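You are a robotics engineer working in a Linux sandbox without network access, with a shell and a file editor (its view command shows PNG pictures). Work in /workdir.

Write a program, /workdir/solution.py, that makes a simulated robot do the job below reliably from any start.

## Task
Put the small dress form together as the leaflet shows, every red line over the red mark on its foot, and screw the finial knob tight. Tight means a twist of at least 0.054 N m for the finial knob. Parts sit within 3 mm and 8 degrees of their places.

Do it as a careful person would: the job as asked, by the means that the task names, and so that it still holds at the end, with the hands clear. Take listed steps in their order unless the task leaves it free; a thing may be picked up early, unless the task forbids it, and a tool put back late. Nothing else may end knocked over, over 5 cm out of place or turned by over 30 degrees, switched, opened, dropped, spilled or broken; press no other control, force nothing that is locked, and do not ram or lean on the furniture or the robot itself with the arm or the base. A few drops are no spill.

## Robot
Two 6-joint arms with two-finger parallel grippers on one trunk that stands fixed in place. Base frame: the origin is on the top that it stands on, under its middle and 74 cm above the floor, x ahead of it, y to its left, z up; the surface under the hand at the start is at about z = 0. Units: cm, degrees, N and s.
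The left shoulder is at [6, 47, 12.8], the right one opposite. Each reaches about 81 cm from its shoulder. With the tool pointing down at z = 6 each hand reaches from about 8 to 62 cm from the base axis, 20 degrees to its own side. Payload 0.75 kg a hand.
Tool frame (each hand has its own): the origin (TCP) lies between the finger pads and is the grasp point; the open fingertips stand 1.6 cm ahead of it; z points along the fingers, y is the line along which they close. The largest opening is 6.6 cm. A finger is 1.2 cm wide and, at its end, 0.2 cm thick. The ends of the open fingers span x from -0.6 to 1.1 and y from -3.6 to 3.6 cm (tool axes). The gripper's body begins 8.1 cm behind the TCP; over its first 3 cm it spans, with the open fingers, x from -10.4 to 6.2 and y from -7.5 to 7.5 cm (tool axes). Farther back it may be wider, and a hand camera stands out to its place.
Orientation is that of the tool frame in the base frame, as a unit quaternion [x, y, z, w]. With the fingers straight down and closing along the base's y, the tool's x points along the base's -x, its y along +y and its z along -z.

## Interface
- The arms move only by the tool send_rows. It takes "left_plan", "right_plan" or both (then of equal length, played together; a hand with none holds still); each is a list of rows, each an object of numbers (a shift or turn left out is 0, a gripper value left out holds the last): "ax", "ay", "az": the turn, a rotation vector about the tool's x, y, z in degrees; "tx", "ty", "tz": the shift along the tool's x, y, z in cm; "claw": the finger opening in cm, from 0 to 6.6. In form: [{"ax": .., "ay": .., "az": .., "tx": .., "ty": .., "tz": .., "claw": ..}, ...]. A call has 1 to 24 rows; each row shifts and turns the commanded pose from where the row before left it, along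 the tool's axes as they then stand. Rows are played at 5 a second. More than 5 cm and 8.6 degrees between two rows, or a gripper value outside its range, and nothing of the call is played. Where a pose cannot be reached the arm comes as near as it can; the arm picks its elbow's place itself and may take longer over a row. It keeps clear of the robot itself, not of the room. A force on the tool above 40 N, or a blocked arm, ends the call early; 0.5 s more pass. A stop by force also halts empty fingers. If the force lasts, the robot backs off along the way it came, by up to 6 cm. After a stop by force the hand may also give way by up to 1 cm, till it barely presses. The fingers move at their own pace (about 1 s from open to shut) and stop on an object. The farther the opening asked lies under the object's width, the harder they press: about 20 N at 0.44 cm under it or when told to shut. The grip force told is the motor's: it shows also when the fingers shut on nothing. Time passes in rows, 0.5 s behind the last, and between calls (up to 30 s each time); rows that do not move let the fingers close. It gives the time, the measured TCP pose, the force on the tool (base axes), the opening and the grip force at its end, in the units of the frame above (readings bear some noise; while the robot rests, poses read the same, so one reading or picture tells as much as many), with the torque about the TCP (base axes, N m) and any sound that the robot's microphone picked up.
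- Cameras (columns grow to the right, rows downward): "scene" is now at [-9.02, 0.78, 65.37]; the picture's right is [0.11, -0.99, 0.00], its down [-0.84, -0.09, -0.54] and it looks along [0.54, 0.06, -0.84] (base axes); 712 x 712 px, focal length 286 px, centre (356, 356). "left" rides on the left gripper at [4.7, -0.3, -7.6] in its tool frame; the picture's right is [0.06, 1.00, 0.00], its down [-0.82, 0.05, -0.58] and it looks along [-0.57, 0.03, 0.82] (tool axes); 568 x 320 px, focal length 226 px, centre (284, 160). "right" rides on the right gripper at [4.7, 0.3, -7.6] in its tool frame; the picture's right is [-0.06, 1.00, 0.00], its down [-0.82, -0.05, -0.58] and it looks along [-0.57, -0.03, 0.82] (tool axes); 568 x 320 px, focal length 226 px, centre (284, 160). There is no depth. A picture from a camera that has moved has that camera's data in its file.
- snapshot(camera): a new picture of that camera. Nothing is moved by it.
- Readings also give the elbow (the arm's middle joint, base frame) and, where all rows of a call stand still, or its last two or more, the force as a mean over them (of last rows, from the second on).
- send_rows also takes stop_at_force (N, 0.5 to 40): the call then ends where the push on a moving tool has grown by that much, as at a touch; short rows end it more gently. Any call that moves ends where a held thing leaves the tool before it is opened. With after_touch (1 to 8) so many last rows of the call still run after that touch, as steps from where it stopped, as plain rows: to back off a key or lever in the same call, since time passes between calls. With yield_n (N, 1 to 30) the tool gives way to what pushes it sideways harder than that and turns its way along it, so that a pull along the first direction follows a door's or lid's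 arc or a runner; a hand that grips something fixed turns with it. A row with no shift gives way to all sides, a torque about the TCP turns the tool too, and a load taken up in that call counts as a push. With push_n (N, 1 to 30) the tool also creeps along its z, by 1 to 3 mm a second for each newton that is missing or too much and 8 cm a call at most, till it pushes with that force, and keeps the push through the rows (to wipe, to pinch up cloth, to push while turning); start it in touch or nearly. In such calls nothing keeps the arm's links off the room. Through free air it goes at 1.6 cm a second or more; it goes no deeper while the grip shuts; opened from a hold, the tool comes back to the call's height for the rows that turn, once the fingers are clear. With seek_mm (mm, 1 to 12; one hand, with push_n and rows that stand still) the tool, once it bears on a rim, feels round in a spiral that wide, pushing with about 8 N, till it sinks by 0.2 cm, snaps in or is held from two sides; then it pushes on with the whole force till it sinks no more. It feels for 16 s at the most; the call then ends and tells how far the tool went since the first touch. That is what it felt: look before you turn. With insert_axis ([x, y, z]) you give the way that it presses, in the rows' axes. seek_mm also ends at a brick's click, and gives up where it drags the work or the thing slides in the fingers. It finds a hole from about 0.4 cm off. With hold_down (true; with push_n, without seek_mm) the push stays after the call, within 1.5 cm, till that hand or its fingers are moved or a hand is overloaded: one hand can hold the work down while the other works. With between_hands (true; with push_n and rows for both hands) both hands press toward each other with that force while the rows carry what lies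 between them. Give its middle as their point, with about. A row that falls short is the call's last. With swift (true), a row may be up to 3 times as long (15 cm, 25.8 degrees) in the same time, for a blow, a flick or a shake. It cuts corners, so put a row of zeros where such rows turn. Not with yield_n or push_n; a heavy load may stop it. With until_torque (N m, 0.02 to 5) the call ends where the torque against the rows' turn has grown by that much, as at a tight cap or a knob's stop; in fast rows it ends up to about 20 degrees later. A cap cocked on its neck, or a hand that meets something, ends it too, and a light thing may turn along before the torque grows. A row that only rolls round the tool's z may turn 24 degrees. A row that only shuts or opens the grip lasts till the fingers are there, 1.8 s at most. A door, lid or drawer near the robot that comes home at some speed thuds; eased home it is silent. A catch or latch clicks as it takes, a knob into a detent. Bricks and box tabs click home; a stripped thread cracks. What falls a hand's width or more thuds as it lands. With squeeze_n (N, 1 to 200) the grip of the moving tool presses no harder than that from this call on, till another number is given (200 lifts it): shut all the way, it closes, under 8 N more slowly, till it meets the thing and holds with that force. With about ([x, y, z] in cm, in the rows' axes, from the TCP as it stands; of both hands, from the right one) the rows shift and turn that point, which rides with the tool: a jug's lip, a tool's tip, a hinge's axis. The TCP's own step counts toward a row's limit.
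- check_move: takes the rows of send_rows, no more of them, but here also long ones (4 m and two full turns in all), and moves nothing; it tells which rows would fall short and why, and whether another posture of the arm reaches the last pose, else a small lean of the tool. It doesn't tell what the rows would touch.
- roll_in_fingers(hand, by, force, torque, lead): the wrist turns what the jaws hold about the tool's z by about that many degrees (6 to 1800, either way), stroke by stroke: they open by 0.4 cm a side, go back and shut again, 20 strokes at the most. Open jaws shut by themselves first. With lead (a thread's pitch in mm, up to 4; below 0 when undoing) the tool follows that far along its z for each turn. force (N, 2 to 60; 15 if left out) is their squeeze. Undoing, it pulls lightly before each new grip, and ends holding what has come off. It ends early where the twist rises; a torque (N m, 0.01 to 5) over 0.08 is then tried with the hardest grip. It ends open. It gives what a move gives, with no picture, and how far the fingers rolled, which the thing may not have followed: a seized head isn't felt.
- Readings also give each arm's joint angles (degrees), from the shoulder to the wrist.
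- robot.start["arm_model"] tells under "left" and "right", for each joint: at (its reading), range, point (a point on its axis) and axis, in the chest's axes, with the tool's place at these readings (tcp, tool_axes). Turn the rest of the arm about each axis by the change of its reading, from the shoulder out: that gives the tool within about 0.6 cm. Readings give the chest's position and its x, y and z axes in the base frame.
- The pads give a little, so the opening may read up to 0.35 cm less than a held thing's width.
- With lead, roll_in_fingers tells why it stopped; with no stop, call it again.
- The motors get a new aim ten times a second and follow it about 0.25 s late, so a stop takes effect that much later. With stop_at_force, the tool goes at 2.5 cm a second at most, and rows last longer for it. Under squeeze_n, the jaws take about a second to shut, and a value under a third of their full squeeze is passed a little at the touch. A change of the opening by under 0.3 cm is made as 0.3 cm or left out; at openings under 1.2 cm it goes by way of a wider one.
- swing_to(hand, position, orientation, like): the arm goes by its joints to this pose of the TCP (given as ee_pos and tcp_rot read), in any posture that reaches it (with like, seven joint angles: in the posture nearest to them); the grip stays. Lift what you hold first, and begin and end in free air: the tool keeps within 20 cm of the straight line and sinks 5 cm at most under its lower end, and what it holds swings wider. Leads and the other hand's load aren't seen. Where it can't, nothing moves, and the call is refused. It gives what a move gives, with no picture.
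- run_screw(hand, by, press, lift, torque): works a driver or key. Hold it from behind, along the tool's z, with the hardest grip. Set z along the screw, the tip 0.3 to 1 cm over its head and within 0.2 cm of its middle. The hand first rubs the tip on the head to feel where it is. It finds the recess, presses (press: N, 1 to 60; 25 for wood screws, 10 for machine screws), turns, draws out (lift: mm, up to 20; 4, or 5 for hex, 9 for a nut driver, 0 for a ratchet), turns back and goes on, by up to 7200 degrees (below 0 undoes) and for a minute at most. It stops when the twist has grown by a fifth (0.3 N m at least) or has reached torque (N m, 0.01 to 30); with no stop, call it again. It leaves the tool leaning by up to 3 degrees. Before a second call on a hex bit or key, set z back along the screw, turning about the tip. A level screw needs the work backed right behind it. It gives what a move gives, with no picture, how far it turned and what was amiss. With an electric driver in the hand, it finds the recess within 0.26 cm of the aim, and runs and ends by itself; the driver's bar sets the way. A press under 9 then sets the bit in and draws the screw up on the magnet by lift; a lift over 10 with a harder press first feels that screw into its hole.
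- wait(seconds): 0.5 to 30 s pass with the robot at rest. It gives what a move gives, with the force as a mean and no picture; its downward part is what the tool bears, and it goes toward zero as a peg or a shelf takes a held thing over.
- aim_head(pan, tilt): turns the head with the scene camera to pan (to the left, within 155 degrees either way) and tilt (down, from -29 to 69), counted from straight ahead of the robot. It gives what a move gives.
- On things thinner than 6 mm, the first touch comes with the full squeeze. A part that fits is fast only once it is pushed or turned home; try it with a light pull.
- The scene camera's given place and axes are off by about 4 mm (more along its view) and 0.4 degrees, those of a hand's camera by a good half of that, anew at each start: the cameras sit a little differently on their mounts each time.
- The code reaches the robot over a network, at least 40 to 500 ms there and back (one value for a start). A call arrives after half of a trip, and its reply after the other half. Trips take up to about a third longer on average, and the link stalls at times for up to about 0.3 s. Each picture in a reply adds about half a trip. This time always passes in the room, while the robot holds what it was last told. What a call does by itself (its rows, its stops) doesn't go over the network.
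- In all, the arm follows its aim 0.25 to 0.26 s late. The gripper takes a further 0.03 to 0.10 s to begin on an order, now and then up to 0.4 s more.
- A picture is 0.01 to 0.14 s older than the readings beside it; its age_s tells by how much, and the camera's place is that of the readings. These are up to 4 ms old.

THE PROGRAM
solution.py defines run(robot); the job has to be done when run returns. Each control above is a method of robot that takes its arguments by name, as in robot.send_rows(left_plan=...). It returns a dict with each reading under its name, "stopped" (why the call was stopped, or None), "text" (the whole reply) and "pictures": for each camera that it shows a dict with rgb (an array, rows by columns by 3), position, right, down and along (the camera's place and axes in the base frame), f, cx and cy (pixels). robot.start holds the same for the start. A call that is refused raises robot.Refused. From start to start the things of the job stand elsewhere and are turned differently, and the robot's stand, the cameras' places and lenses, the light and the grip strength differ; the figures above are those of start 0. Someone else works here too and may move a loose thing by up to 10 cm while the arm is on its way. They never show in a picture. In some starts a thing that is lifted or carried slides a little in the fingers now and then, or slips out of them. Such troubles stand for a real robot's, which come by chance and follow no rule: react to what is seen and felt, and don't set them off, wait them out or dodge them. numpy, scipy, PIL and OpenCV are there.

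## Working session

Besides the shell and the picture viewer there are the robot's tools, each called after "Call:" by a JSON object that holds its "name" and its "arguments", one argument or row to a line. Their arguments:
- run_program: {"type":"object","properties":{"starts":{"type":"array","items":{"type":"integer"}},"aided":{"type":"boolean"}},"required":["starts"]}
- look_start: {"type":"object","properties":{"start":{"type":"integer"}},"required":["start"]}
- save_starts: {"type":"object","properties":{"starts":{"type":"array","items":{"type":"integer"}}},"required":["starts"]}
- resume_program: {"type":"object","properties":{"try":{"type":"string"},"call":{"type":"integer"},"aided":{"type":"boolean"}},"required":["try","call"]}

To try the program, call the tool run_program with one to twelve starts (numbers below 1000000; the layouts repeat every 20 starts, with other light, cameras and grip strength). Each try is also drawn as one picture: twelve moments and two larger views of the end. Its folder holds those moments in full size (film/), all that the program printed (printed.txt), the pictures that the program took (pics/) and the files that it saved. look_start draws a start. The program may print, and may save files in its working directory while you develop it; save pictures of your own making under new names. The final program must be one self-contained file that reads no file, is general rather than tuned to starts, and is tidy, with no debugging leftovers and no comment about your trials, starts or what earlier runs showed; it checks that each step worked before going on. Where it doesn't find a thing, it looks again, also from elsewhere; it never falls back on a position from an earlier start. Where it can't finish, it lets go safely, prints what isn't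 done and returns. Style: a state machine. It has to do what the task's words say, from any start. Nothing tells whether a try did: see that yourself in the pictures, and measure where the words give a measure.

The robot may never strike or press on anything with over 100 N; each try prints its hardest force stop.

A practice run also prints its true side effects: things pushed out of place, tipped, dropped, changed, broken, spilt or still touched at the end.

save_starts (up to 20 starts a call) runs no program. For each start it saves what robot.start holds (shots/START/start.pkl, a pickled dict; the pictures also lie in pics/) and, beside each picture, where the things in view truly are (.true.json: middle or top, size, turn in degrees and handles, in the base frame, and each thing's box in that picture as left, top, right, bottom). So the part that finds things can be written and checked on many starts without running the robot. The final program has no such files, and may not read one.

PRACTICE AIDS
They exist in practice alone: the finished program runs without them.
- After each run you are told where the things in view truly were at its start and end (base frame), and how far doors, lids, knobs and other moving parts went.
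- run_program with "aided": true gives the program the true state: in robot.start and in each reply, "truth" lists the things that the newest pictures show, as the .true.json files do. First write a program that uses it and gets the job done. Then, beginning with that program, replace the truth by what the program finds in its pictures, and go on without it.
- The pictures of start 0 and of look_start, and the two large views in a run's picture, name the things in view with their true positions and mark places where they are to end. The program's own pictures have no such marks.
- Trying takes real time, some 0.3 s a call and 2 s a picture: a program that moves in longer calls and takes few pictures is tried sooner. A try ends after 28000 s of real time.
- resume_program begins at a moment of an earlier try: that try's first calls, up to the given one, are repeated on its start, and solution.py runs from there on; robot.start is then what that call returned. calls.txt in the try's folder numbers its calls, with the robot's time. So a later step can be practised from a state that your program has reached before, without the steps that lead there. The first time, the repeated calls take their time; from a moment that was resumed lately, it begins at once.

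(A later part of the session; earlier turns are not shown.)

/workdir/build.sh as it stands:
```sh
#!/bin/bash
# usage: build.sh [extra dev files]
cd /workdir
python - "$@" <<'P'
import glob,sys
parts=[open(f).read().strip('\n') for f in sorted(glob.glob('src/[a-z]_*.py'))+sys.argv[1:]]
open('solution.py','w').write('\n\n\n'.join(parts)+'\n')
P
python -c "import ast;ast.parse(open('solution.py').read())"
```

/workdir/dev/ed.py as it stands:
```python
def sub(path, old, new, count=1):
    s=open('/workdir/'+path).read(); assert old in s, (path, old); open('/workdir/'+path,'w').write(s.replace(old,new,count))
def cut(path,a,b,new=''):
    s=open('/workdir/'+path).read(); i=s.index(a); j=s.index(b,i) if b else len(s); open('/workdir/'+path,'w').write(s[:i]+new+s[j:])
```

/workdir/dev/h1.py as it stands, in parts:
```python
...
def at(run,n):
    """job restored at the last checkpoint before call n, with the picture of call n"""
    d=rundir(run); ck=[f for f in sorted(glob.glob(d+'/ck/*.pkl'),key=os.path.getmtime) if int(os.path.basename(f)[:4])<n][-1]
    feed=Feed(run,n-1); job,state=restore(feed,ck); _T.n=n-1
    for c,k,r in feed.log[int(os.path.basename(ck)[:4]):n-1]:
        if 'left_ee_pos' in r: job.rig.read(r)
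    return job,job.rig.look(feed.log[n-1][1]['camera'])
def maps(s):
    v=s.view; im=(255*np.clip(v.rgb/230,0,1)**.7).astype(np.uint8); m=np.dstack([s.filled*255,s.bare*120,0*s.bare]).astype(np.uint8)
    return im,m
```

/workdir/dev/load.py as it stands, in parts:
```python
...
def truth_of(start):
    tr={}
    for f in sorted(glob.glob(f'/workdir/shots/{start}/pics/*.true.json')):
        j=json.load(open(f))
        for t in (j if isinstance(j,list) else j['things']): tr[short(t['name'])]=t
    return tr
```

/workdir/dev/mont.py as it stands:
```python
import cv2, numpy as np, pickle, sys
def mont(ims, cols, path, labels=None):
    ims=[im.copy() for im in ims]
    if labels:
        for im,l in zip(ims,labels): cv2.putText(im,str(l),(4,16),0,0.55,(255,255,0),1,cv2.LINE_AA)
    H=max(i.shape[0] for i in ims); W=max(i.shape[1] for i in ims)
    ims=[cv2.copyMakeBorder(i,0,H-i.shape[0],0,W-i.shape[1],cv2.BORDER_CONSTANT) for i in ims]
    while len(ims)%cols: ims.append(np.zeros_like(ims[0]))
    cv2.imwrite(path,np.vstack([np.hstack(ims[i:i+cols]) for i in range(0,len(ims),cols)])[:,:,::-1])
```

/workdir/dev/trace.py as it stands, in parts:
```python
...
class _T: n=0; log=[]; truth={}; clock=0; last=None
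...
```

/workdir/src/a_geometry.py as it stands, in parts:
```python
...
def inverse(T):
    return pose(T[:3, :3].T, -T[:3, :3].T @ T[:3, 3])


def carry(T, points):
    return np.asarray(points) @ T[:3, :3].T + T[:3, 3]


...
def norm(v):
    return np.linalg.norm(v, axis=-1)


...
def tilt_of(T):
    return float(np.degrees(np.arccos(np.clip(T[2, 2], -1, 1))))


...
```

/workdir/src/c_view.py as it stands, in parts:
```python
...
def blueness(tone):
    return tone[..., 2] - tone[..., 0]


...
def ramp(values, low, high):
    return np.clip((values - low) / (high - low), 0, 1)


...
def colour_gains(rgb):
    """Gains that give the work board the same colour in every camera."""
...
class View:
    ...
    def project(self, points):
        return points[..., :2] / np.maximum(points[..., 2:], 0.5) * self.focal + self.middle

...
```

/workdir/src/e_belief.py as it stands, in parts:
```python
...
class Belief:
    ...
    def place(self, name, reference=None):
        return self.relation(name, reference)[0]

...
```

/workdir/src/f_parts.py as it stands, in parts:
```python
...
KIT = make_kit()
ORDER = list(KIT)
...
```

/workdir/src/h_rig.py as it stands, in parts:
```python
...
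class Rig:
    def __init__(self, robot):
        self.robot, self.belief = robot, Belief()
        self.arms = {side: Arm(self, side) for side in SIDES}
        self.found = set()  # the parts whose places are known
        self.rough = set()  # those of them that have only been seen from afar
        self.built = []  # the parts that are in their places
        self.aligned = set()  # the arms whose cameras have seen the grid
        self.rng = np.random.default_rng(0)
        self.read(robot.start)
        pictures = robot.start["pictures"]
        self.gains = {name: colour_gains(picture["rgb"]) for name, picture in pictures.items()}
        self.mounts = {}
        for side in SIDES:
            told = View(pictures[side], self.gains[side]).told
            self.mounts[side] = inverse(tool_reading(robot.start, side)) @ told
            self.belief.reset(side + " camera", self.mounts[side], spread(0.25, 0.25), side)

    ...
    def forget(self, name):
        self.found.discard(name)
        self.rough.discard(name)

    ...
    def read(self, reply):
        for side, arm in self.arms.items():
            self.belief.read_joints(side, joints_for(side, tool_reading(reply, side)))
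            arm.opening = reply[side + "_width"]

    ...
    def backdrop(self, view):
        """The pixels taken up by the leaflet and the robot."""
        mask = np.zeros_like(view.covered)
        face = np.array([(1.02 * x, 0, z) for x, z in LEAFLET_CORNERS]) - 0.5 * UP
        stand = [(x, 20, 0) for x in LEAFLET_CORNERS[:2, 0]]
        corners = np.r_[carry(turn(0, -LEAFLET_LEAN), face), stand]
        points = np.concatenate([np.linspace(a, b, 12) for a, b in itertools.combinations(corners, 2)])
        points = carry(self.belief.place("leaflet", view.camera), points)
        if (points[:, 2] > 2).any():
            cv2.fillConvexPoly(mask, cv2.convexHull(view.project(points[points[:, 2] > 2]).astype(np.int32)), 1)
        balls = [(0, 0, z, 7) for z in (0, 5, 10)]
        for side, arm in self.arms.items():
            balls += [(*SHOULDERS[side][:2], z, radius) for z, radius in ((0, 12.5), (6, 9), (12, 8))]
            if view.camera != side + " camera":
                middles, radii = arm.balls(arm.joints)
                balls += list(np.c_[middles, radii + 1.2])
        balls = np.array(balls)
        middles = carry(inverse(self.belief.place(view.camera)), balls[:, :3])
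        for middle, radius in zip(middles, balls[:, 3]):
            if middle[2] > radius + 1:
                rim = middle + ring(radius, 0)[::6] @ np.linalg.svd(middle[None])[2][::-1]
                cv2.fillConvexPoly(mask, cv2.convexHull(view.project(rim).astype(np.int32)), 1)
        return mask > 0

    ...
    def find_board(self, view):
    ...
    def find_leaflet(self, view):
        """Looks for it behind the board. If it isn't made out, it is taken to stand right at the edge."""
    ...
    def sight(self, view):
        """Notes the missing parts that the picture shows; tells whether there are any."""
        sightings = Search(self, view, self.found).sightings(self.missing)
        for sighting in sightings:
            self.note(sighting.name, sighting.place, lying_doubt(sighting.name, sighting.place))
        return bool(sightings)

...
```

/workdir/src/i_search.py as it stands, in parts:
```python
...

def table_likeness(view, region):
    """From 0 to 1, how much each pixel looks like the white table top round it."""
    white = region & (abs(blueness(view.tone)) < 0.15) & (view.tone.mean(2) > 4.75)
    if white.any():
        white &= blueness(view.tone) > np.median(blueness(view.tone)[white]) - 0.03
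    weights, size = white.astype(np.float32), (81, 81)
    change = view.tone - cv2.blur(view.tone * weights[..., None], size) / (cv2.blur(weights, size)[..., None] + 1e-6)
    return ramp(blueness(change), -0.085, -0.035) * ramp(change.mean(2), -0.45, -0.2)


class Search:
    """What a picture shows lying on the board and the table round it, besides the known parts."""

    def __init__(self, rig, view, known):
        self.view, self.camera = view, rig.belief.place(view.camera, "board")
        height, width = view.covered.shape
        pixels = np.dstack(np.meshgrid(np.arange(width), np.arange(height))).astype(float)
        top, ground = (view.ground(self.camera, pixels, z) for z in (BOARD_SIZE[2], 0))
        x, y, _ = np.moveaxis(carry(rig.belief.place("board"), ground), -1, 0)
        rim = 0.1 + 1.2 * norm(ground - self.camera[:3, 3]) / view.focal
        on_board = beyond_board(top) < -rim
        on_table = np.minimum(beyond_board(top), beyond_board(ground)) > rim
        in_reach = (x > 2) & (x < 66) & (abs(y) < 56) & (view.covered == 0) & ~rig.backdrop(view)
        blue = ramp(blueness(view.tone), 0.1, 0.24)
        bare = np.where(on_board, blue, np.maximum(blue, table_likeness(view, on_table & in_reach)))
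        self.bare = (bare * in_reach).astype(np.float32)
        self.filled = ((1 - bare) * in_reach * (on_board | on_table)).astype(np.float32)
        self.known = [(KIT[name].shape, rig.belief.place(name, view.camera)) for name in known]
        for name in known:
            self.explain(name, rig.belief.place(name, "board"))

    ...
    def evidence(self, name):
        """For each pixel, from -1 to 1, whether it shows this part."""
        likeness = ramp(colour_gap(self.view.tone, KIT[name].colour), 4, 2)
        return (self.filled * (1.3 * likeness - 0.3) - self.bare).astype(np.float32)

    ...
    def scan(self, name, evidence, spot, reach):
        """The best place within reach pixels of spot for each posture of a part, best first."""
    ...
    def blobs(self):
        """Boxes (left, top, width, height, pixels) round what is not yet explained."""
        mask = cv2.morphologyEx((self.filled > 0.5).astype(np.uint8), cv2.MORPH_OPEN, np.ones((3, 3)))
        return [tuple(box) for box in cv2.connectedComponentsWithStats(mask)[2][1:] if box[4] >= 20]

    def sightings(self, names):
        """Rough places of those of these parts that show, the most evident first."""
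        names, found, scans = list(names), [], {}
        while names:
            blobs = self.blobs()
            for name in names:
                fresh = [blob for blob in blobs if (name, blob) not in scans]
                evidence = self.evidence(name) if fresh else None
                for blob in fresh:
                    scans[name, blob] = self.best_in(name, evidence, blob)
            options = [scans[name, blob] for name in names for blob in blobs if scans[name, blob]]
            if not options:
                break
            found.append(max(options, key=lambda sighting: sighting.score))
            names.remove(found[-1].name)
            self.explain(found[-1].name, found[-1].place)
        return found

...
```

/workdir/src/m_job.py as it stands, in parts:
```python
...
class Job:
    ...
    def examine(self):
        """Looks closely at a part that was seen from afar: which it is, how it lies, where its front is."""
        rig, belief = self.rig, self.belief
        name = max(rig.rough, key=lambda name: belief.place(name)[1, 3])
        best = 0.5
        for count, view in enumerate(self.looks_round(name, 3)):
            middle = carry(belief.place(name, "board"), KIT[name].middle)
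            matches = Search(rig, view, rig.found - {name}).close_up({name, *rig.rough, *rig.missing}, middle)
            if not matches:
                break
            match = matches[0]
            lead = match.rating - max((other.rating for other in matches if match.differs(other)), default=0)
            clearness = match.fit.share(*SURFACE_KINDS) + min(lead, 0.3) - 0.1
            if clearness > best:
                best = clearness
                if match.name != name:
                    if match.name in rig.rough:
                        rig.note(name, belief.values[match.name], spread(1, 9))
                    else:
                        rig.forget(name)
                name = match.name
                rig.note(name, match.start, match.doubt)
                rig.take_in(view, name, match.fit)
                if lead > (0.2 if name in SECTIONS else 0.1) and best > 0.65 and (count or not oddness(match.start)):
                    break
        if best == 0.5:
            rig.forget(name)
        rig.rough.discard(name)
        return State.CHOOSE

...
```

View /workdir/pics/a.png

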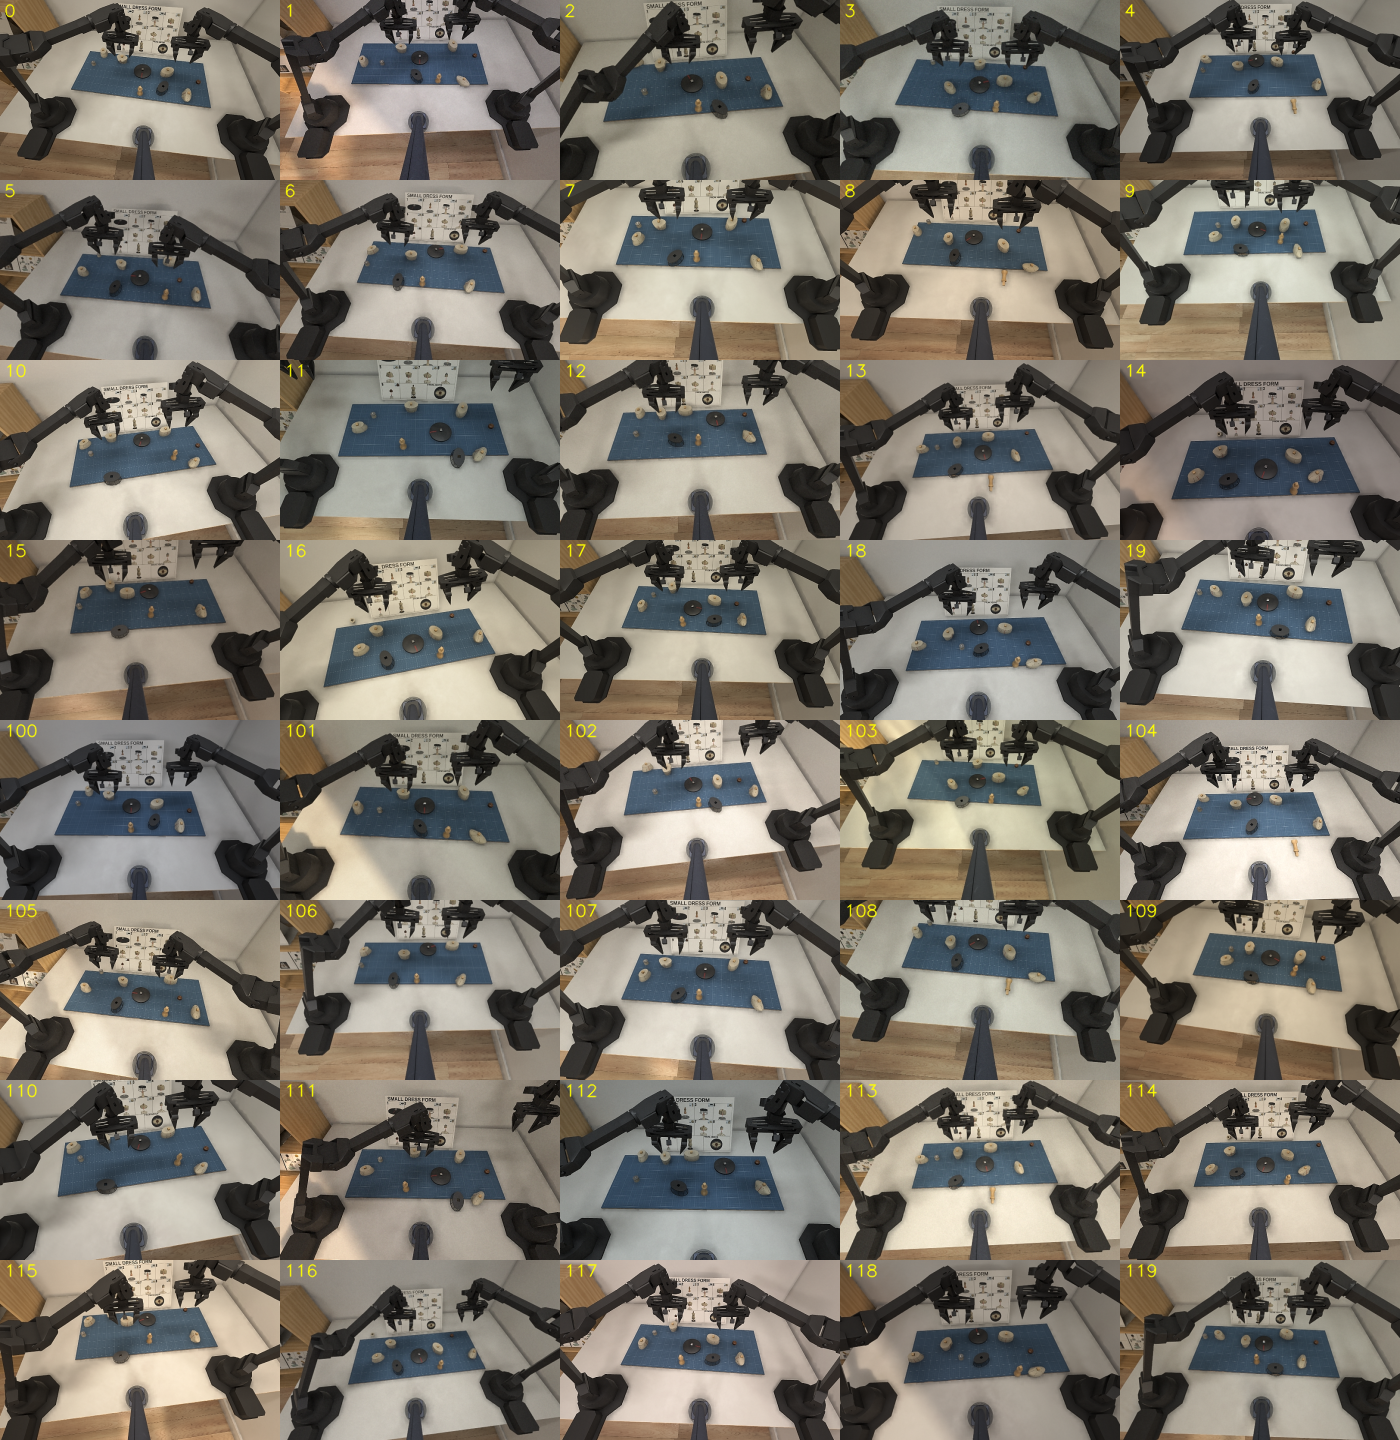

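```bash
cd /workdir && cat > /tmp/e.py <<'E'
exec(open('/workdir/dev/ed.py').read())
cut('src/i_search.py','def table_likeness','class Search','''def outlined(view, span):
    """The pixels that lie between sharp edges up to span pixels apart. Light and shade have soft ones."""
    slopes = np.dstack([cv2.Sobel(view.tone, -1, *order) for order in ((1, 0), (0, 1))])
    disc = cv2.getStructuringElement(cv2.MORPH_ELLIPSE, (span | 1, span | 1))
    return cv2.morphologyEx((norm(slopes) > 0.3).astype(np.uint8), cv2.MORPH_CLOSE, disc) > 0


def table_likeness(view, region, span):
    """From 0 to 1, how much each pixel looks like the white table top round it."""
    white = region & (blueness(view.tone) < 0.15) & (view.tone.mean(2) > 4.75)
    if white.any():
        white &= blueness(view.tone) > np.median(blueness(view.tone)[white]) - 0.03
    weights, size = white.astype(np.float32), (81, 81)
    change = view.tone - cv2.blur(view.tone * weights[..., None], size) / (cv2.blur(weights, size)[..., None] + 1e-6)
    likeness = ramp(blueness(change), -0.085, -0.035) * ramp(change.mean(2), -0.45, -0.2)
    return np.where(outlined(view, span), likeness, 1)


''')
sub('src/i_search.py','''        bare = np.where(on_board, blue, np.maximum(blue, table_likeness(view, on_table & in_reach)))
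''','''        span = int(3 * view.focal / max(self.camera[2, 3], 18))
        bare = np.where(on_board, blue, np.maximum(blue, table_likeness(view, on_table & in_reach, span)))
''')
sub('src/i_search.py','''    def sightings(self, names):
        """Rough places of those of these parts that show, the most evident first."""
        names, found, scans = list(names), [], {}
''','''    def sightings(self, names, blanks):
        """Rough places of those of these parts that show. Spots where a close look found nothing come last."""
        names, found, scans = list(names), [], {}

        def promise(sighting):
            middle = carry(sighting.place, KIT[sighting.name].middle)
            return sighting.score * 0.1 ** sum(norm(middle - blank) < 4 for blank in blanks)

''')
sub('src/i_search.py','found.append(max(options, key=lambda sighting: sighting.score))','found.append(max(options, key=promise))')
sub('src/h_rig.py','.sightings(self.missing)','.sightings(self.missing, self.blanks)')
sub('src/h_rig.py','''        self.built = []''','''        self.blanks = []  # the spots at which a close look has shown no part
        self.built = []''')
sub('src/m_job.py','''        if best == 0.5:
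            rig.forget(name)
''','''        if best == 0.5:
            rig.blanks.append(carry(belief.place(name, "board"), KIT[name].middle))
            rig.forget(name)
''')
E
python /tmp/e.py; cat > /tmp/t.py <<'E'
exec(open('/workdir/dev/h1.py').read())
os.chdir('/tmp')
job,v=at('018_start54',11); s=Search(job.rig,v,set()); im,m=maps(s)
for g in s.sightings(ORDER,[]):
    c=carry(job.belief.place('board')@g.place,KIT[g.name].middle); print(g.name,c,_T.truth[g.name]['centre'],round(g.score/g.area,2),round(tilt_of(g.place)))
ims=[x[250:560,60:660] for x in (im,m)]
class F: pass
for n in (1,14,101,103,105,111,115,118,104,108):
    f=F(); f.start=pickle.load(open(f'/workdir/shots/{n}/start.pkl','rb')); rig=Rig(f); v=View(f.start['pictures']['scene'],rig.gains['scene']); v.camera='scene camera'
    ok=rig.find_board(v)
    if 'board' not in rig.belief.values: print(n,'no board'); continue
    rig.find_leaflet(v); s=Search(rig,v,set()); ims+=[x[220:530,60:660] for x in maps(s)]
mont([cv2.resize(x,None,fx=.6,fy=.6,interpolation=cv2.INTER_AREA) for x in ims],4,'/workdir/pics/a.png')
E
python /tmp/t.py
```

```text
foot [30.38 -4.38  2.3 ] [30.3, -4.2, 2.3] 0.81 0
hip [ 36.16 -18.21   3.5 ] [36.1, -18.0, 3.5] 0.97 0
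hem cage [24.04 12.27  2.92] [24.0, 12.3, 3.0] 0.96 0
waist [27.75 27.91  3.2 ] [27.7, 27.9, 3.2] 0.86 0
shoulder [ 25.54 -26.58   3.21] [25.4, -26.6, 3.2] 0.94 0
bust [39.75 17.77  3.6 ] [39.6, 17.8, 3.6] 0.96 0
column [ 18.99 -15.59   4.8 ] [19.0, -15.5, 4.8] 0.84 0
knob [ 44.83 -41.01   2.19] [44.8, -40.8, 2.2] 0.54 0
```

View /workdir/pics/a.png

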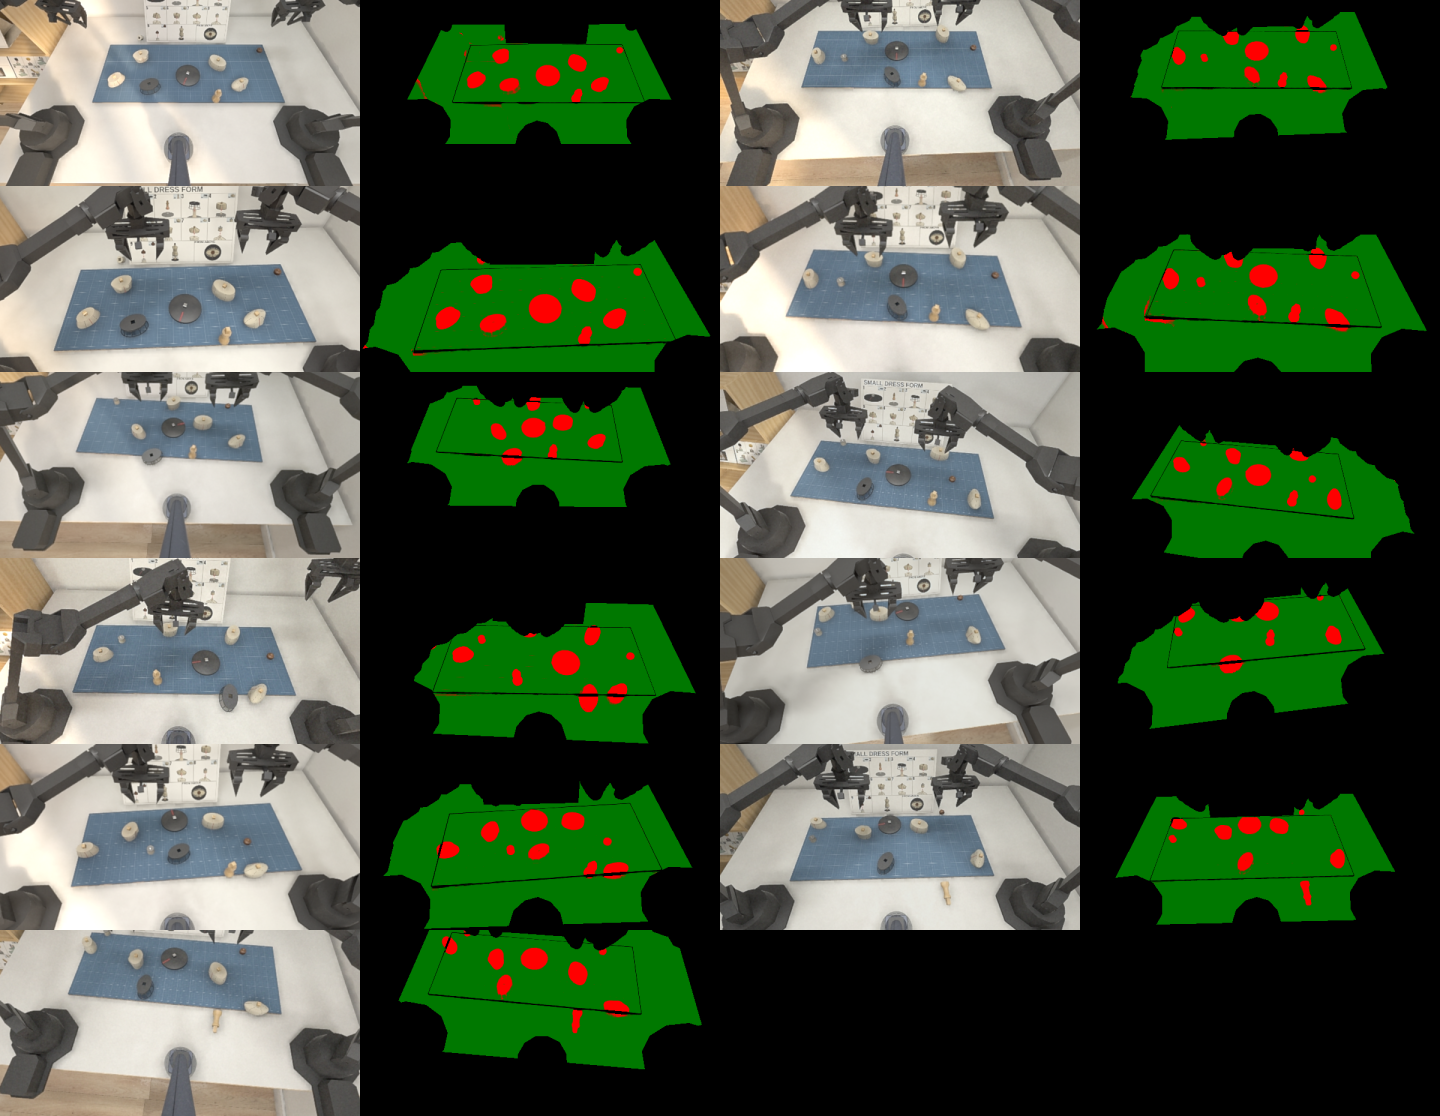

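```bash
cd /workdir && cat > /tmp/t.py <<'E'
exec(open('/workdir/dev/h1.py').read())
os.chdir('/tmp')
ims=[]
def show(rig,v,c):
    s=Search(rig,v,set()); im,m=maps(s); u=v.project(carry(inverse(rig.belief.place(v.camera)),np.array(c))).astype(int)
    ev=s.evidence('neck'); e=np.dstack([np.clip(ev,0,1)*255,np.clip(-ev,0,1)*120,0*ev]).astype(np.uint8)
    o=np.dstack([outlined(v,13)*255]*3).astype(np.uint8)
    for x in (im,m,e,o): ims.append(cv2.resize(x[u[1]-16:u[1]+16,u[0]-16:u[0]+16],None,fx=8,fy=8,interpolation=cv2.INTER_NEAREST))
    print(s.blobs()); g=s.scan('neck',ev,u.astype(float),np.array([6,6]))[0]; print(g.score,g.area,tilt_of(g.place))
job,v=at('018_start54',11); show(job.rig,v,_T.truth['neck']['centre'])
class F: pass
for n in (116,114,16,104,4):
    f=F(); f.start=pickle.load(open(f'/workdir/shots/{n}/start.pkl','rb')); rig=Rig(f); v=View(f.start['pictures']['scene'],rig.gains['scene']); v.camera='scene camera'
    ok=rig.find_board(v); rig.find_leaflet(v); rig.arms['left'].balls=rig.arms['right'].balls=lambda j:(np.zeros((1,3)),np.ones(1))
    t=truth_of(n); k='knob' if n%20==4 else 'neck'
    if k in t: show(rig,v,t[k]['centre'])
mont(ims,4,'/workdir/pics/a.png')
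E
python /tmp/t.py | cut -c1-600 | sed 's/np.int32//g'
```

```text
[((487), (328), (11), (11), (97)), ((281), (331), (27), (25), (543)), ((407), (340), (31), (29), (679)), ((353), (358), (40), (36), (1133)), ((239), (369), (30), (28), (639)), ((445), (378), (30), (25), (545)), ((293), (380), (32), (25), (586)), ((154), (383), (8), (10), (43)), (
9.801041526794434 64.63138 138.0
[((448), (303), (8), (11), (64)), ((478), (305), (5), (7), (29)), ((138), (319), (96), (81), (3476)), ((241), (340), (8), (7), (51)), ((424), (341), (10), (10), (76)), ((273), (353), (28), (24), (519)), ((382), (362), (28), (30), (642)), ((466), (375), (22), (27), (455)), (np.int
34.496093902587894 66.192154 138.0
[((468), (276), (26), (18), (250)), ((279), (280), (14), (22), (203)), ((174), (282), (31), (20), (282)), ((278), (300), (11), (10), (88)), ((486), (316), (11), (10), (94)), ((270), (323), (29), (26), (584)), ((403), (330), (32), (30), (734)), ((347), (349), (42), (38), (1251)), 
63.50128875732422 81.26275 138.0
[((464), (289), (24), (23), (327)), ((414), (296), (15), (22), (214)), ((212), (321), (24), (19), (231)), ((423), (340), (12), (12), (107)), ((192), (352), (13), (13), (125)), ((236), (367), (34), (30), (797)), ((374), (369), (34), (36), (953)), ((478), (378), (25), (33), (652)),
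93.23861694335938 126.75294 0.0
[((453), (303), (27), (21), (335)), ((419), (304), (12), (21), (176)), ((232), (307), (27), (21), (307)), ((256), (307), (11), (5), (53)), ((425), (329), (9), (9), (67)), ((323), (342), (39), (28), (897)), ((376), (343), (32), (27), (665)), ((212), (345), (26), (17), (368)), (np.
8.949874649047851 67.13333 138.0
[((422), (262), (50), (34), (861)), ((275), (265), (5), (12), (38)), ((186), (266), (9), (6), (40)), ((327), (299), (38), (28), (855)), ((218), (301), (26), (18), (376)), ((379), (301), (31), (27), (675)), ((289), (311), (29), (25), (557)), ((216), (327), (13), (13), (127)), (np.
36.61731185913086 82.13333 91.0
```

View /workdir/pics/a.png

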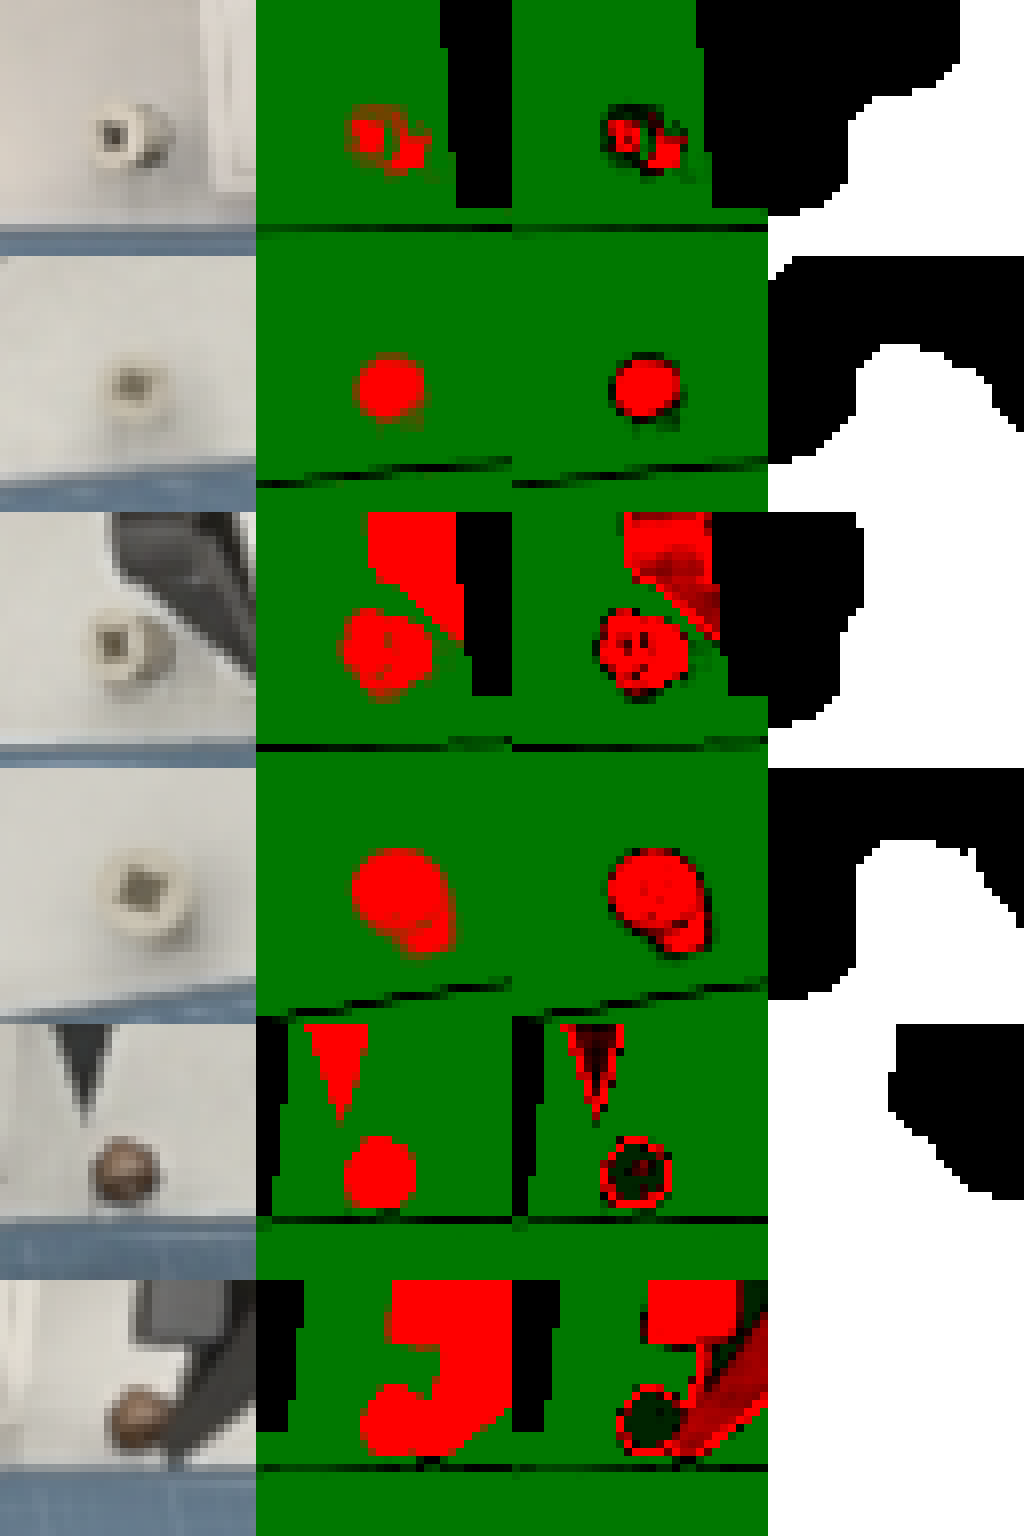

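```bash
cd /workdir && cat > /tmp/e.py <<'E'
exec(open('/workdir/dev/ed.py').read())
sub('src/i_search.py','''    return np.where(outlined(view, span), likeness, 1)
''','''    likeness = np.where(outlined(view, span), likeness, 1).astype(np.float32)
    return cv2.morphologyEx(likeness, cv2.MORPH_OPEN, disc(span // 3))
''')
cut('src/i_search.py','def outlined','def table_likeness','''def disc(size):
    return cv2.getStructuringElement(cv2.MORPH_ELLIPSE, (size | 1, size | 1))


def outlined(view, span):
    """The pixels that lie between sharp edges up to span pixels apart. Light and shade have soft ones."""
    slopes = norm(np.dstack([cv2.Sobel(view.tone, -1, *order) for order in ((1, 0), (0, 1))]))
    return cv2.morphologyEx((slopes > 0.3).astype(np.uint8), cv2.MORPH_CLOSE, disc(span)) > 0


''')
E
python /tmp/e.py; cat > /tmp/t2.py <<'E'
exec(open('/workdir/dev/load.py').read())
out={c:[] for c in('scene','left','right')}
for n in list(range(20))+list(range(100,120)):
    st=pickle.load(open(f'/workdir/shots/{n}/start.pkl','rb'))
    for c in out:
        p=st['pictures'][c]; v=View(p,colour_gains(p['rgb'])); sl=norm(np.dstack([cv2.Sobel(v.tone,-1,*o) for o in((1,0),(0,1))]))
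        w=cv2.erode(((abs(blueness(v.tone))<.12)&(v.tone.mean(2)>4.9)).astype(np.uint8),np.ones((9,9)))>0
        if w.sum()>300: out[c].append(np.quantile(sl[w],[.5,.9]))
for c in out: print(c,np.round(np.array(out[c]).T,2))
E
python /tmp/t2.py; python /tmp/t.py | grep -v '^\[' 
```

```text
scene [[0.04 0.09 0.08 0.1  0.04 0.07 0.07 0.03 0.04 0.04 0.05 0.07 0.07 0.04 0.04 0.06 0.04 0.04 0.05 0.04 0.04 0.07 0.06 0.05 0.07 0.06 0.05 0.05 0.08 0.04 0.03 0.09 0.06 0.08 0.06 0.03 0.07 0.03 0.04
  0.05]
 [0.07 0.17 0.15 0.19 0.08 0.13 0.12 0.09 0.09 0.09 0.09 0.16 0.13 0.08 0.09 0.12 0.08 0.08 0.11 0.09 0.1  0.14 0.11 0.09 0.14 0.11 0.1  0.1  0.16 0.08 0.07 0.18 0.12 0.14 0.12 0.07 0.13 0.07 0.08
  0.12]]
left [[0.04 0.07 0.04 0.09 0.05 0.05 0.03 0.07 0.06 0.04 0.05 0.04 0.05 0.06 0.09 0.09 0.04 0.05 0.06 0.07 0.04 0.05 0.03 0.05 0.06 0.03 0.06 0.04 0.06 0.05 0.08 0.05 0.08 0.05 0.05 0.07 0.07 0.04 0.05
  0.04]
 [0.27 0.33 0.18 0.2  0.23 0.19 0.17 0.23 0.18 0.35 0.23 0.1  0.2  0.29 0.4  0.17 0.24 0.25 0.34 0.37 0.15 0.26 0.21 0.33 0.14 0.19 0.27 0.16 0.28 0.27 0.26 0.24 0.2  0.35 0.23 0.27 0.34 0.26 0.37
  0.33]]
right [[0.04 0.03 0.07 0.04 0.11 0.04 0.06 0.03 0.04 0.03 0.06 0.08 0.04 0.05 0.04 0.07 0.05 0.04 0.09 0.06 0.1  0.07 0.07 0.07 0.08 0.05 0.09 0.06 0.04 0.08 0.04 0.07 0.04 0.06 0.06 0.04 0.04 0.03 0.09
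  0.07]
 [0.17 0.18 0.15 0.14 0.2  0.24 0.18 0.17 0.15 0.16 0.18 0.16 0.1  0.18 0.2  0.16 0.13 0.2  0.17 0.13 0.2  0.2  0.15 0.17 0.16 0.24 0.18 0.24 0.22 0.18 0.15 0.14 0.14 0.16 0.19 0.11 0.1  0.25 0.2
  0.17]]
25.10761154174805 64.63138 138.0
34.538394165039065 66.192154 138.0
74.70270538330078 82.380394 0.0
96.82616424560547 126.75294 0.0
15.143823852539063 81.12941 91.0
42.565557708740236 82.13333 91.0
```

```bash
cd /workdir && ./build.sh dev/trace.py dev/x7.py
```

```text
(no output)
```

Call:
{"name": "run_program", "arguments": {
  "starts": [60,61,62,63,64,74],
  "aided": true
}}

```text
start 60: the program ran to its end; ended at 730 s after 382 calls; force stops 0; side effects: form neck is still touched; picture: runs/020_start60/film.png
truly, at the start (base frame, cm): dress form foot middle [39.1, 4.0, 2.3], turned -92.0 degrees; turned column middle [23.2, 4.0, 4.8], turned -149.0 degrees; hem cage middle [27.1, -8.7, 3.0], turned -32.0 degrees; hip section middle [38.9, -11.4, 3.5], turned 109.0 degrees; waist section middle [51.7, 32.7, 3.2], turned 19.0 degrees; bust section middle [46.0, 18.4, 3.6], turned -106.0 degrees; shoulder section middle [24.5, -22.5, 3.2], turned 169.0 degrees; neck section middle [41.5, 36.9, 2.5], turned 89.0 degrees; finial knob middle [34.4, -30.5, 2.2], turned 118.0 degrees; dress form work board middle [36.1, 4.1, 0.5], turned -92.0 degrees; dress form leaflet middle [65.5, 4.1, 13.3], turned -91.0 degrees
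truly, at the end (base frame, cm): dress form foot middle [26.7, 14.2, 2.3], turned -17.0 degrees; turned column middle [26.7, 14.2, 6.4], turned -107.0 degrees; hem cage middle [26.7, 14.2, 7.0], turned -19.0 degrees; hip section middle [26.7, 14.4, 11.7], turned -17.0 degrees; waist section middle [26.7, 14.3, 15.4], turned -18.0 degrees; bust section middle [26.5, 13.9, 19.2], turned -17.0 degrees; shoulder section middle [26.6, 14.1, 23.0], turned -17.0 degrees; neck section middle [38.0, 38.8, 23.6], turned 131.0 degrees; finial knob middle [34.4, -30.4, 2.2], turned 118.0 degrees; dress form work board middle [36.1, 4.1, 0.5], turned -92.0 degrees
SET_DOWN: no free way for the left arm
SET_DOWN: no free way for the left arm
SET_DOWN: no free way for the left arm
SET_DOWN: no free way for the left arm
LEAVE: no free way for the left arm
LEAVE: no free way for the left arm
LEAVE: no free way for the left arm
Not done: these parts are not fitted or not tight: shoulder, neck, knob
[382 730s] built 6

start 61: the program ran to its end; ended at 912 s after 549 calls; force stops 1, the hardest at 40 N; side effects: none; picture: runs/020_start61/film.png
truly, at the start (base frame, cm): dress form foot middle [40.4, -1.8, 2.3], turned -92.0 degrees; turned column middle [23.1, -11.9, 4.8], turned 68.0 degrees; hem cage middle [25.9, 0.6, 3.0], turned 36.0 degrees; hip section middle [48.7, -24.2, 3.5], turned 12.0 degrees; waist section middle [38.4, 33.9, 3.2], turned -168.0 degrees; bust section middle [47.4, 10.0, 3.6], turned 78.0 degrees; shoulder section middle [22.1, -26.2, 3.2], turned 44.0 degrees; neck section middle [36.9, 22.0, 2.5], turned 74.0 degrees; finial knob middle [40.7, -37.8, 2.2], turned 52.0 degrees; dress form work board middle [37.4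, -1.7, 0.5], turned -92.0 degrees; dress form leaflet middle [66.5, -4.0, 13.3], turned -90.0 degrees
truly, at the end (base frame, cm): dress form foot middle [31.1, -16.1, 2.3], turned -157.0 degrees; turned column middle [26.1, -9.6, 4.5], turned 127.0 degrees; hem cage middle [25.9, -9.2, 3.9], turned 37.0 degrees; hip section middle [21.4, -5.2, 3.6], turned -134.0 degrees; waist section middle [18.6, -1.9, 2.4], turned -140.0 degrees; bust section middle [16.7, 3.5, 3.0], turned -138.0 degrees; shoulder section middle [13.8, 6.4, 2.1], turned -143.0 degrees; neck section middle [11.9, 8.2, 1.4], turned -100.0 degrees; finial knob middle [23.5, 1.7, 2.2], turned 7.0 degrees; dress form work board middle [37.4, -1.7, 0.5], turned -92.0 degrees
REACH: the waist is not where it was
GRASP: the hem cage has not come up with the hand
ALIGN: the right arm was stopped in row 14 (left hand): the force on the tool passed its limit at 40 N (the re
SET_DOWN: the left arm was stopped in row 14 (left hand): the held thing left the tool; the commanded pose is 
ALIGN: the knob and the form are not seen as expected
SURVEY: not found: bust
Not done: these parts are not fitted or not tight: bust, shoulder, neck, knob
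[549 912s] built 5

start 62: the program ran to its end; ended at 971 s after 588 calls; force stops 0; side effects: none; picture: runs/020_start62/film.png
truly, at the start (base frame, cm): dress form foot middle [38.2, -1.1, 2.3], turned 111.0 degrees; turned column middle [24.0, -3.0, 4.8], turned 23.0 degrees; hem cage middle [22.2, -12.0, 3.0], turned -143.0 degrees; hip section middle [37.7, -15.7, 3.5], turned -174.0 degrees; waist section middle [55.4, 28.4, 2.9], turned -52.0 degrees; bust section middle [50.4, 14.6, 3.6], turned -10.0 degrees; shoulder section middle [29.0, -36.2, 3.2], turned 160.0 degrees; neck section middle [35.0, 21.8, 2.5], turned -107.0 degrees; finial knob middle [38.2, -29.8, 2.2], turned -101.0 degrees; dress form work board middle [37.8, -1.9, 0.5], turned -90.0 degrees; dress form leaflet middle [66.0, -1.4, 13.3], turned -89.0 degrees
truly, at the end (base frame, cm): dress form foot middle [28.3, 11.2, 2.3], turned 160.0 degrees; turned column middle [28.3, 11.2, 6.4], turned -17.0 degrees; hem cage middle [28.3, 11.2, 7.0], turned 164.0 degrees; hip section middle [28.3, 11.1, 11.7], turned 162.0 degrees; waist section middle [28.3, 11.1, 15.4], turned 158.0 degrees; bust section middle [28.4, 11.5, 19.2], turned 160.0 degrees; shoulder section middle [28.4, 11.3, 23.0], turned 160.0 degrees; neck section middle [28.3, 11.1, 25.7], turned 67.0 degrees; finial knob middle [28.3, 11.1, 27.6], turned -168.0 degrees; dress form work board middle [37.8, -1.9, 0.5], turned -90.0 degrees
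SET_DOWN: the right arm was stopped in row 7 (right hand): the held thing left the tool; the commanded pose is
Done: the form is put together and its knob is tight.
[588 970s] built 9

start 63: the program ran to its end; ended at 905 s after 409 calls; force stops 0; side effects: none; picture: runs/020_start63/film.png
truly, at the start (base frame, cm): dress form foot middle [36.4, 2.1, 2.3], turned 23.0 degrees; turned column middle [22.2, -6.3, 4.8], turned 67.0 degrees; hem cage middle [20.7, 10.5, 2.8], turned -69.0 degrees; hip section middle [38.3, -11.4, 3.5], turned -90.0 degrees; waist section middle [33.5, 17.9, 3.2], turned -135.0 degrees; bust section middle [49.8, 2.4, 3.6], turned 123.0 degrees; shoulder section middle [29.0, -25.9, 3.2], turned -59.0 degrees; neck section middle [52.1, 31.2, 2.5], turned 109.0 degrees; finial knob middle [49.8, -24.7, 2.2], turned -2.0 degrees; dress form work board middle [37.4, 3.4, 0.5], turned -93.0 degrees; dress form leaflet middle [66.5, 6.0, 13.3], turned -90.0 degrees
truly, at the end (base frame, cm): dress form foot middle [28.3, 22.2, 2.3], turned -18.0 degrees; turned column middle [24.9, 16.9, 4.3], turned -39.0 degrees; hem cage middle [24.4, 16.2, 4.1], turned -42.0 degrees; hip section middle [20.9, 11.9, 3.4], turned -35.0 degrees; waist section middle [18.6, 7.9, 3.3], turned -26.0 degrees; bust section middle [16.4, 4.0, 2.8], turned -33.0 degrees; shoulder section middle [13.7, 0.4, 1.5], turned -38.0 degrees; neck section middle [25.2, 4.9, 2.5], turned -149.0 degrees; finial knob middle [49.8, -24.7, 2.2], turned -2.0 degrees; dress form work board middle [37.4, 3.4, 0.5], turned -93.0 degrees
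SET_DOWN: the left arm was stopped in row 13 (left hand): the held thing left the tool; the commanded pose is 
REACH: the waist is not where it was
ALIGN: the neck and the form are not seen as expected
SURVEY: not found: shoulder
Not done: these parts are not fitted or not tight: waist, bust, shoulder, neck, knob
[409 904s] built 4

start 64: the program ran to its end; ended at 918 s after 490 calls; force stops 0; side effects: form bust is still touched; picture: runs/020_start64/film.png
truly, at the start (base frame, cm): dress form foot middle [43.9, 2.3, 2.3], turned -174.0 degrees; turned column middle [11.1, -18.6, 1.4], turned -107.0 degrees; hem cage middle [23.1, 3.8, 3.0], turned -32.0 degrees; hip section middle [41.4, -11.5, 3.5], turned -116.0 degrees; waist section middle [45.1, 36.7, 3.2], turned -108.0 degrees; bust section middle [38.2, 13.8, 3.6], turned 80.0 degrees; shoulder section middle [24.4, -34.1, 3.2], turned 158.0 degrees; neck section middle [36.1, 36.8, 2.5], turned 20.0 degrees; finial knob middle [51.8, -24.3, 1.4], turned 82.0 degrees; dress form work board middle [33.5, 1.0, 0.5], turned -90.0 degrees; dress form leaflet middle [61.5, 1.0, 13.3], turned -90.0 degrees
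truly, at the end (base frame, cm): dress form foot middle [23.9, -12.2, 2.3], turned -164.0 degrees; turned column middle [23.9, -12.2, 6.4], turned -164.0 degrees; hem cage middle [24.0, -12.2, 7.0], turned 16.0 degrees; hip section middle [24.0, -12.3, 11.7], turned -164.0 degrees; waist section middle [24.0, -12.2, 15.4], turned -164.0 degrees; bust section middle [39.3, -38.2, 21.4], turned 19.0 degrees; shoulder section middle [24.3, -34.2, 3.2], turned 158.0 degrees; neck section middle [36.0, 36.7, 2.5], turned 20.0 degrees; finial knob middle [51.8, -24.3, 1.4], turned 82.0 degrees; dress form work board middle [33.4, 0.9, 0.5], turned -90.0 degrees; dress form leaflet middle [61.5, 1.0, 13.3], turned -90.0 degrees
SET_DOWN: no free way for the right arm
SET_DOWN: no free way for the right arm
SET_DOWN: no free way for the right arm
SET_DOWN: no free way for the right arm
LEAVE: no free way for the right arm
LEAVE: no free way for the right arm
LEAVE: no free way for the right arm
Not done: these parts are not fitted or not tight: bust, shoulder, neck, knob
[490 917s] built 5

start 74: the program ran to its end; ended at 513 s after 244 calls; force stops 0; side effects: none; picture: runs/020_start74/film.png
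truly, at the start (base frame, cm): dress form foot middle [30.3, -4.2, 2.3], turned -112.0 degrees; turned column middle [19.0, -15.5, 4.8], turned -88.0 degrees; hem cage middle [24.0, 12.3, 3.0], turned 107.0 degrees; hip section middle [36.1, -18.0, 3.5], turned 50.0 degrees; waist section middle [27.7, 27.9, 3.2], turned -48.0 degrees; bust section middle [39.6, 17.8, 3.6], turned -64.0 degrees; shoulder section middle [25.4, -26.6, 3.2], turned -61.0 degrees; neck section middle [53.9, 20.3, 1.3], turned -100.0 degrees; finial knob middle [44.8, -40.8, 2.2], turned 78.0 degrees; dress form work board middle [33.5, -4.0, 0.5], turned -90.0 degrees; dress form leaflet middle [61.1, -4.1, 13.3], turned -91.0 degrees
truly, at the end (base frame, cm): dress form foot middle [28.0, -13.7, 2.3], turned -160.0 degrees; turned column middle [28.1, -13.7, 6.4], turned 109.0 degrees; hem cage middle [46.7, -16.6, 3.0], turned -166.0 degrees; hip section middle [38.9, -30.5, 3.5], turned -180.0 degrees; waist section middle [27.7, 27.9, 3.2], turned -48.0 degrees; bust section middle [39.6, 17.8, 3.6], turned -64.0 degrees; shoulder section middle [25.4, -26.6, 3.2], turned -61.0 degrees; neck section middle [53.9, 20.3, 1.3], turned -100.0 degrees; finial knob middle [44.9, -40.8, 2.2], turned 78.0 degrees; dress form work board middle [33.5, -4.0, 0.5], turned -90.0 degrees; dress form leaflet middle [61.1, -4.1, 13.3], turned -91.0 degrees
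CHOOSE: no hand can bring the hem cage to its place
CHOOSE: no hand can bring the hem cage to its place
CHOOSE: no hand can bring the hem cage to its place
CHOOSE: no hand can bring the hem cage to its place
CHOOSE: no hand can bring the hem cage to its place
CHOOSE: no hand can bring the hem cage to its place
CHOOSE: no hand can bring the hem cage to its place
Not done: these parts are not fitted or not tight: hem cage, hip, waist, bust, shoulder, neck, knob
[244 513s] built 2
```

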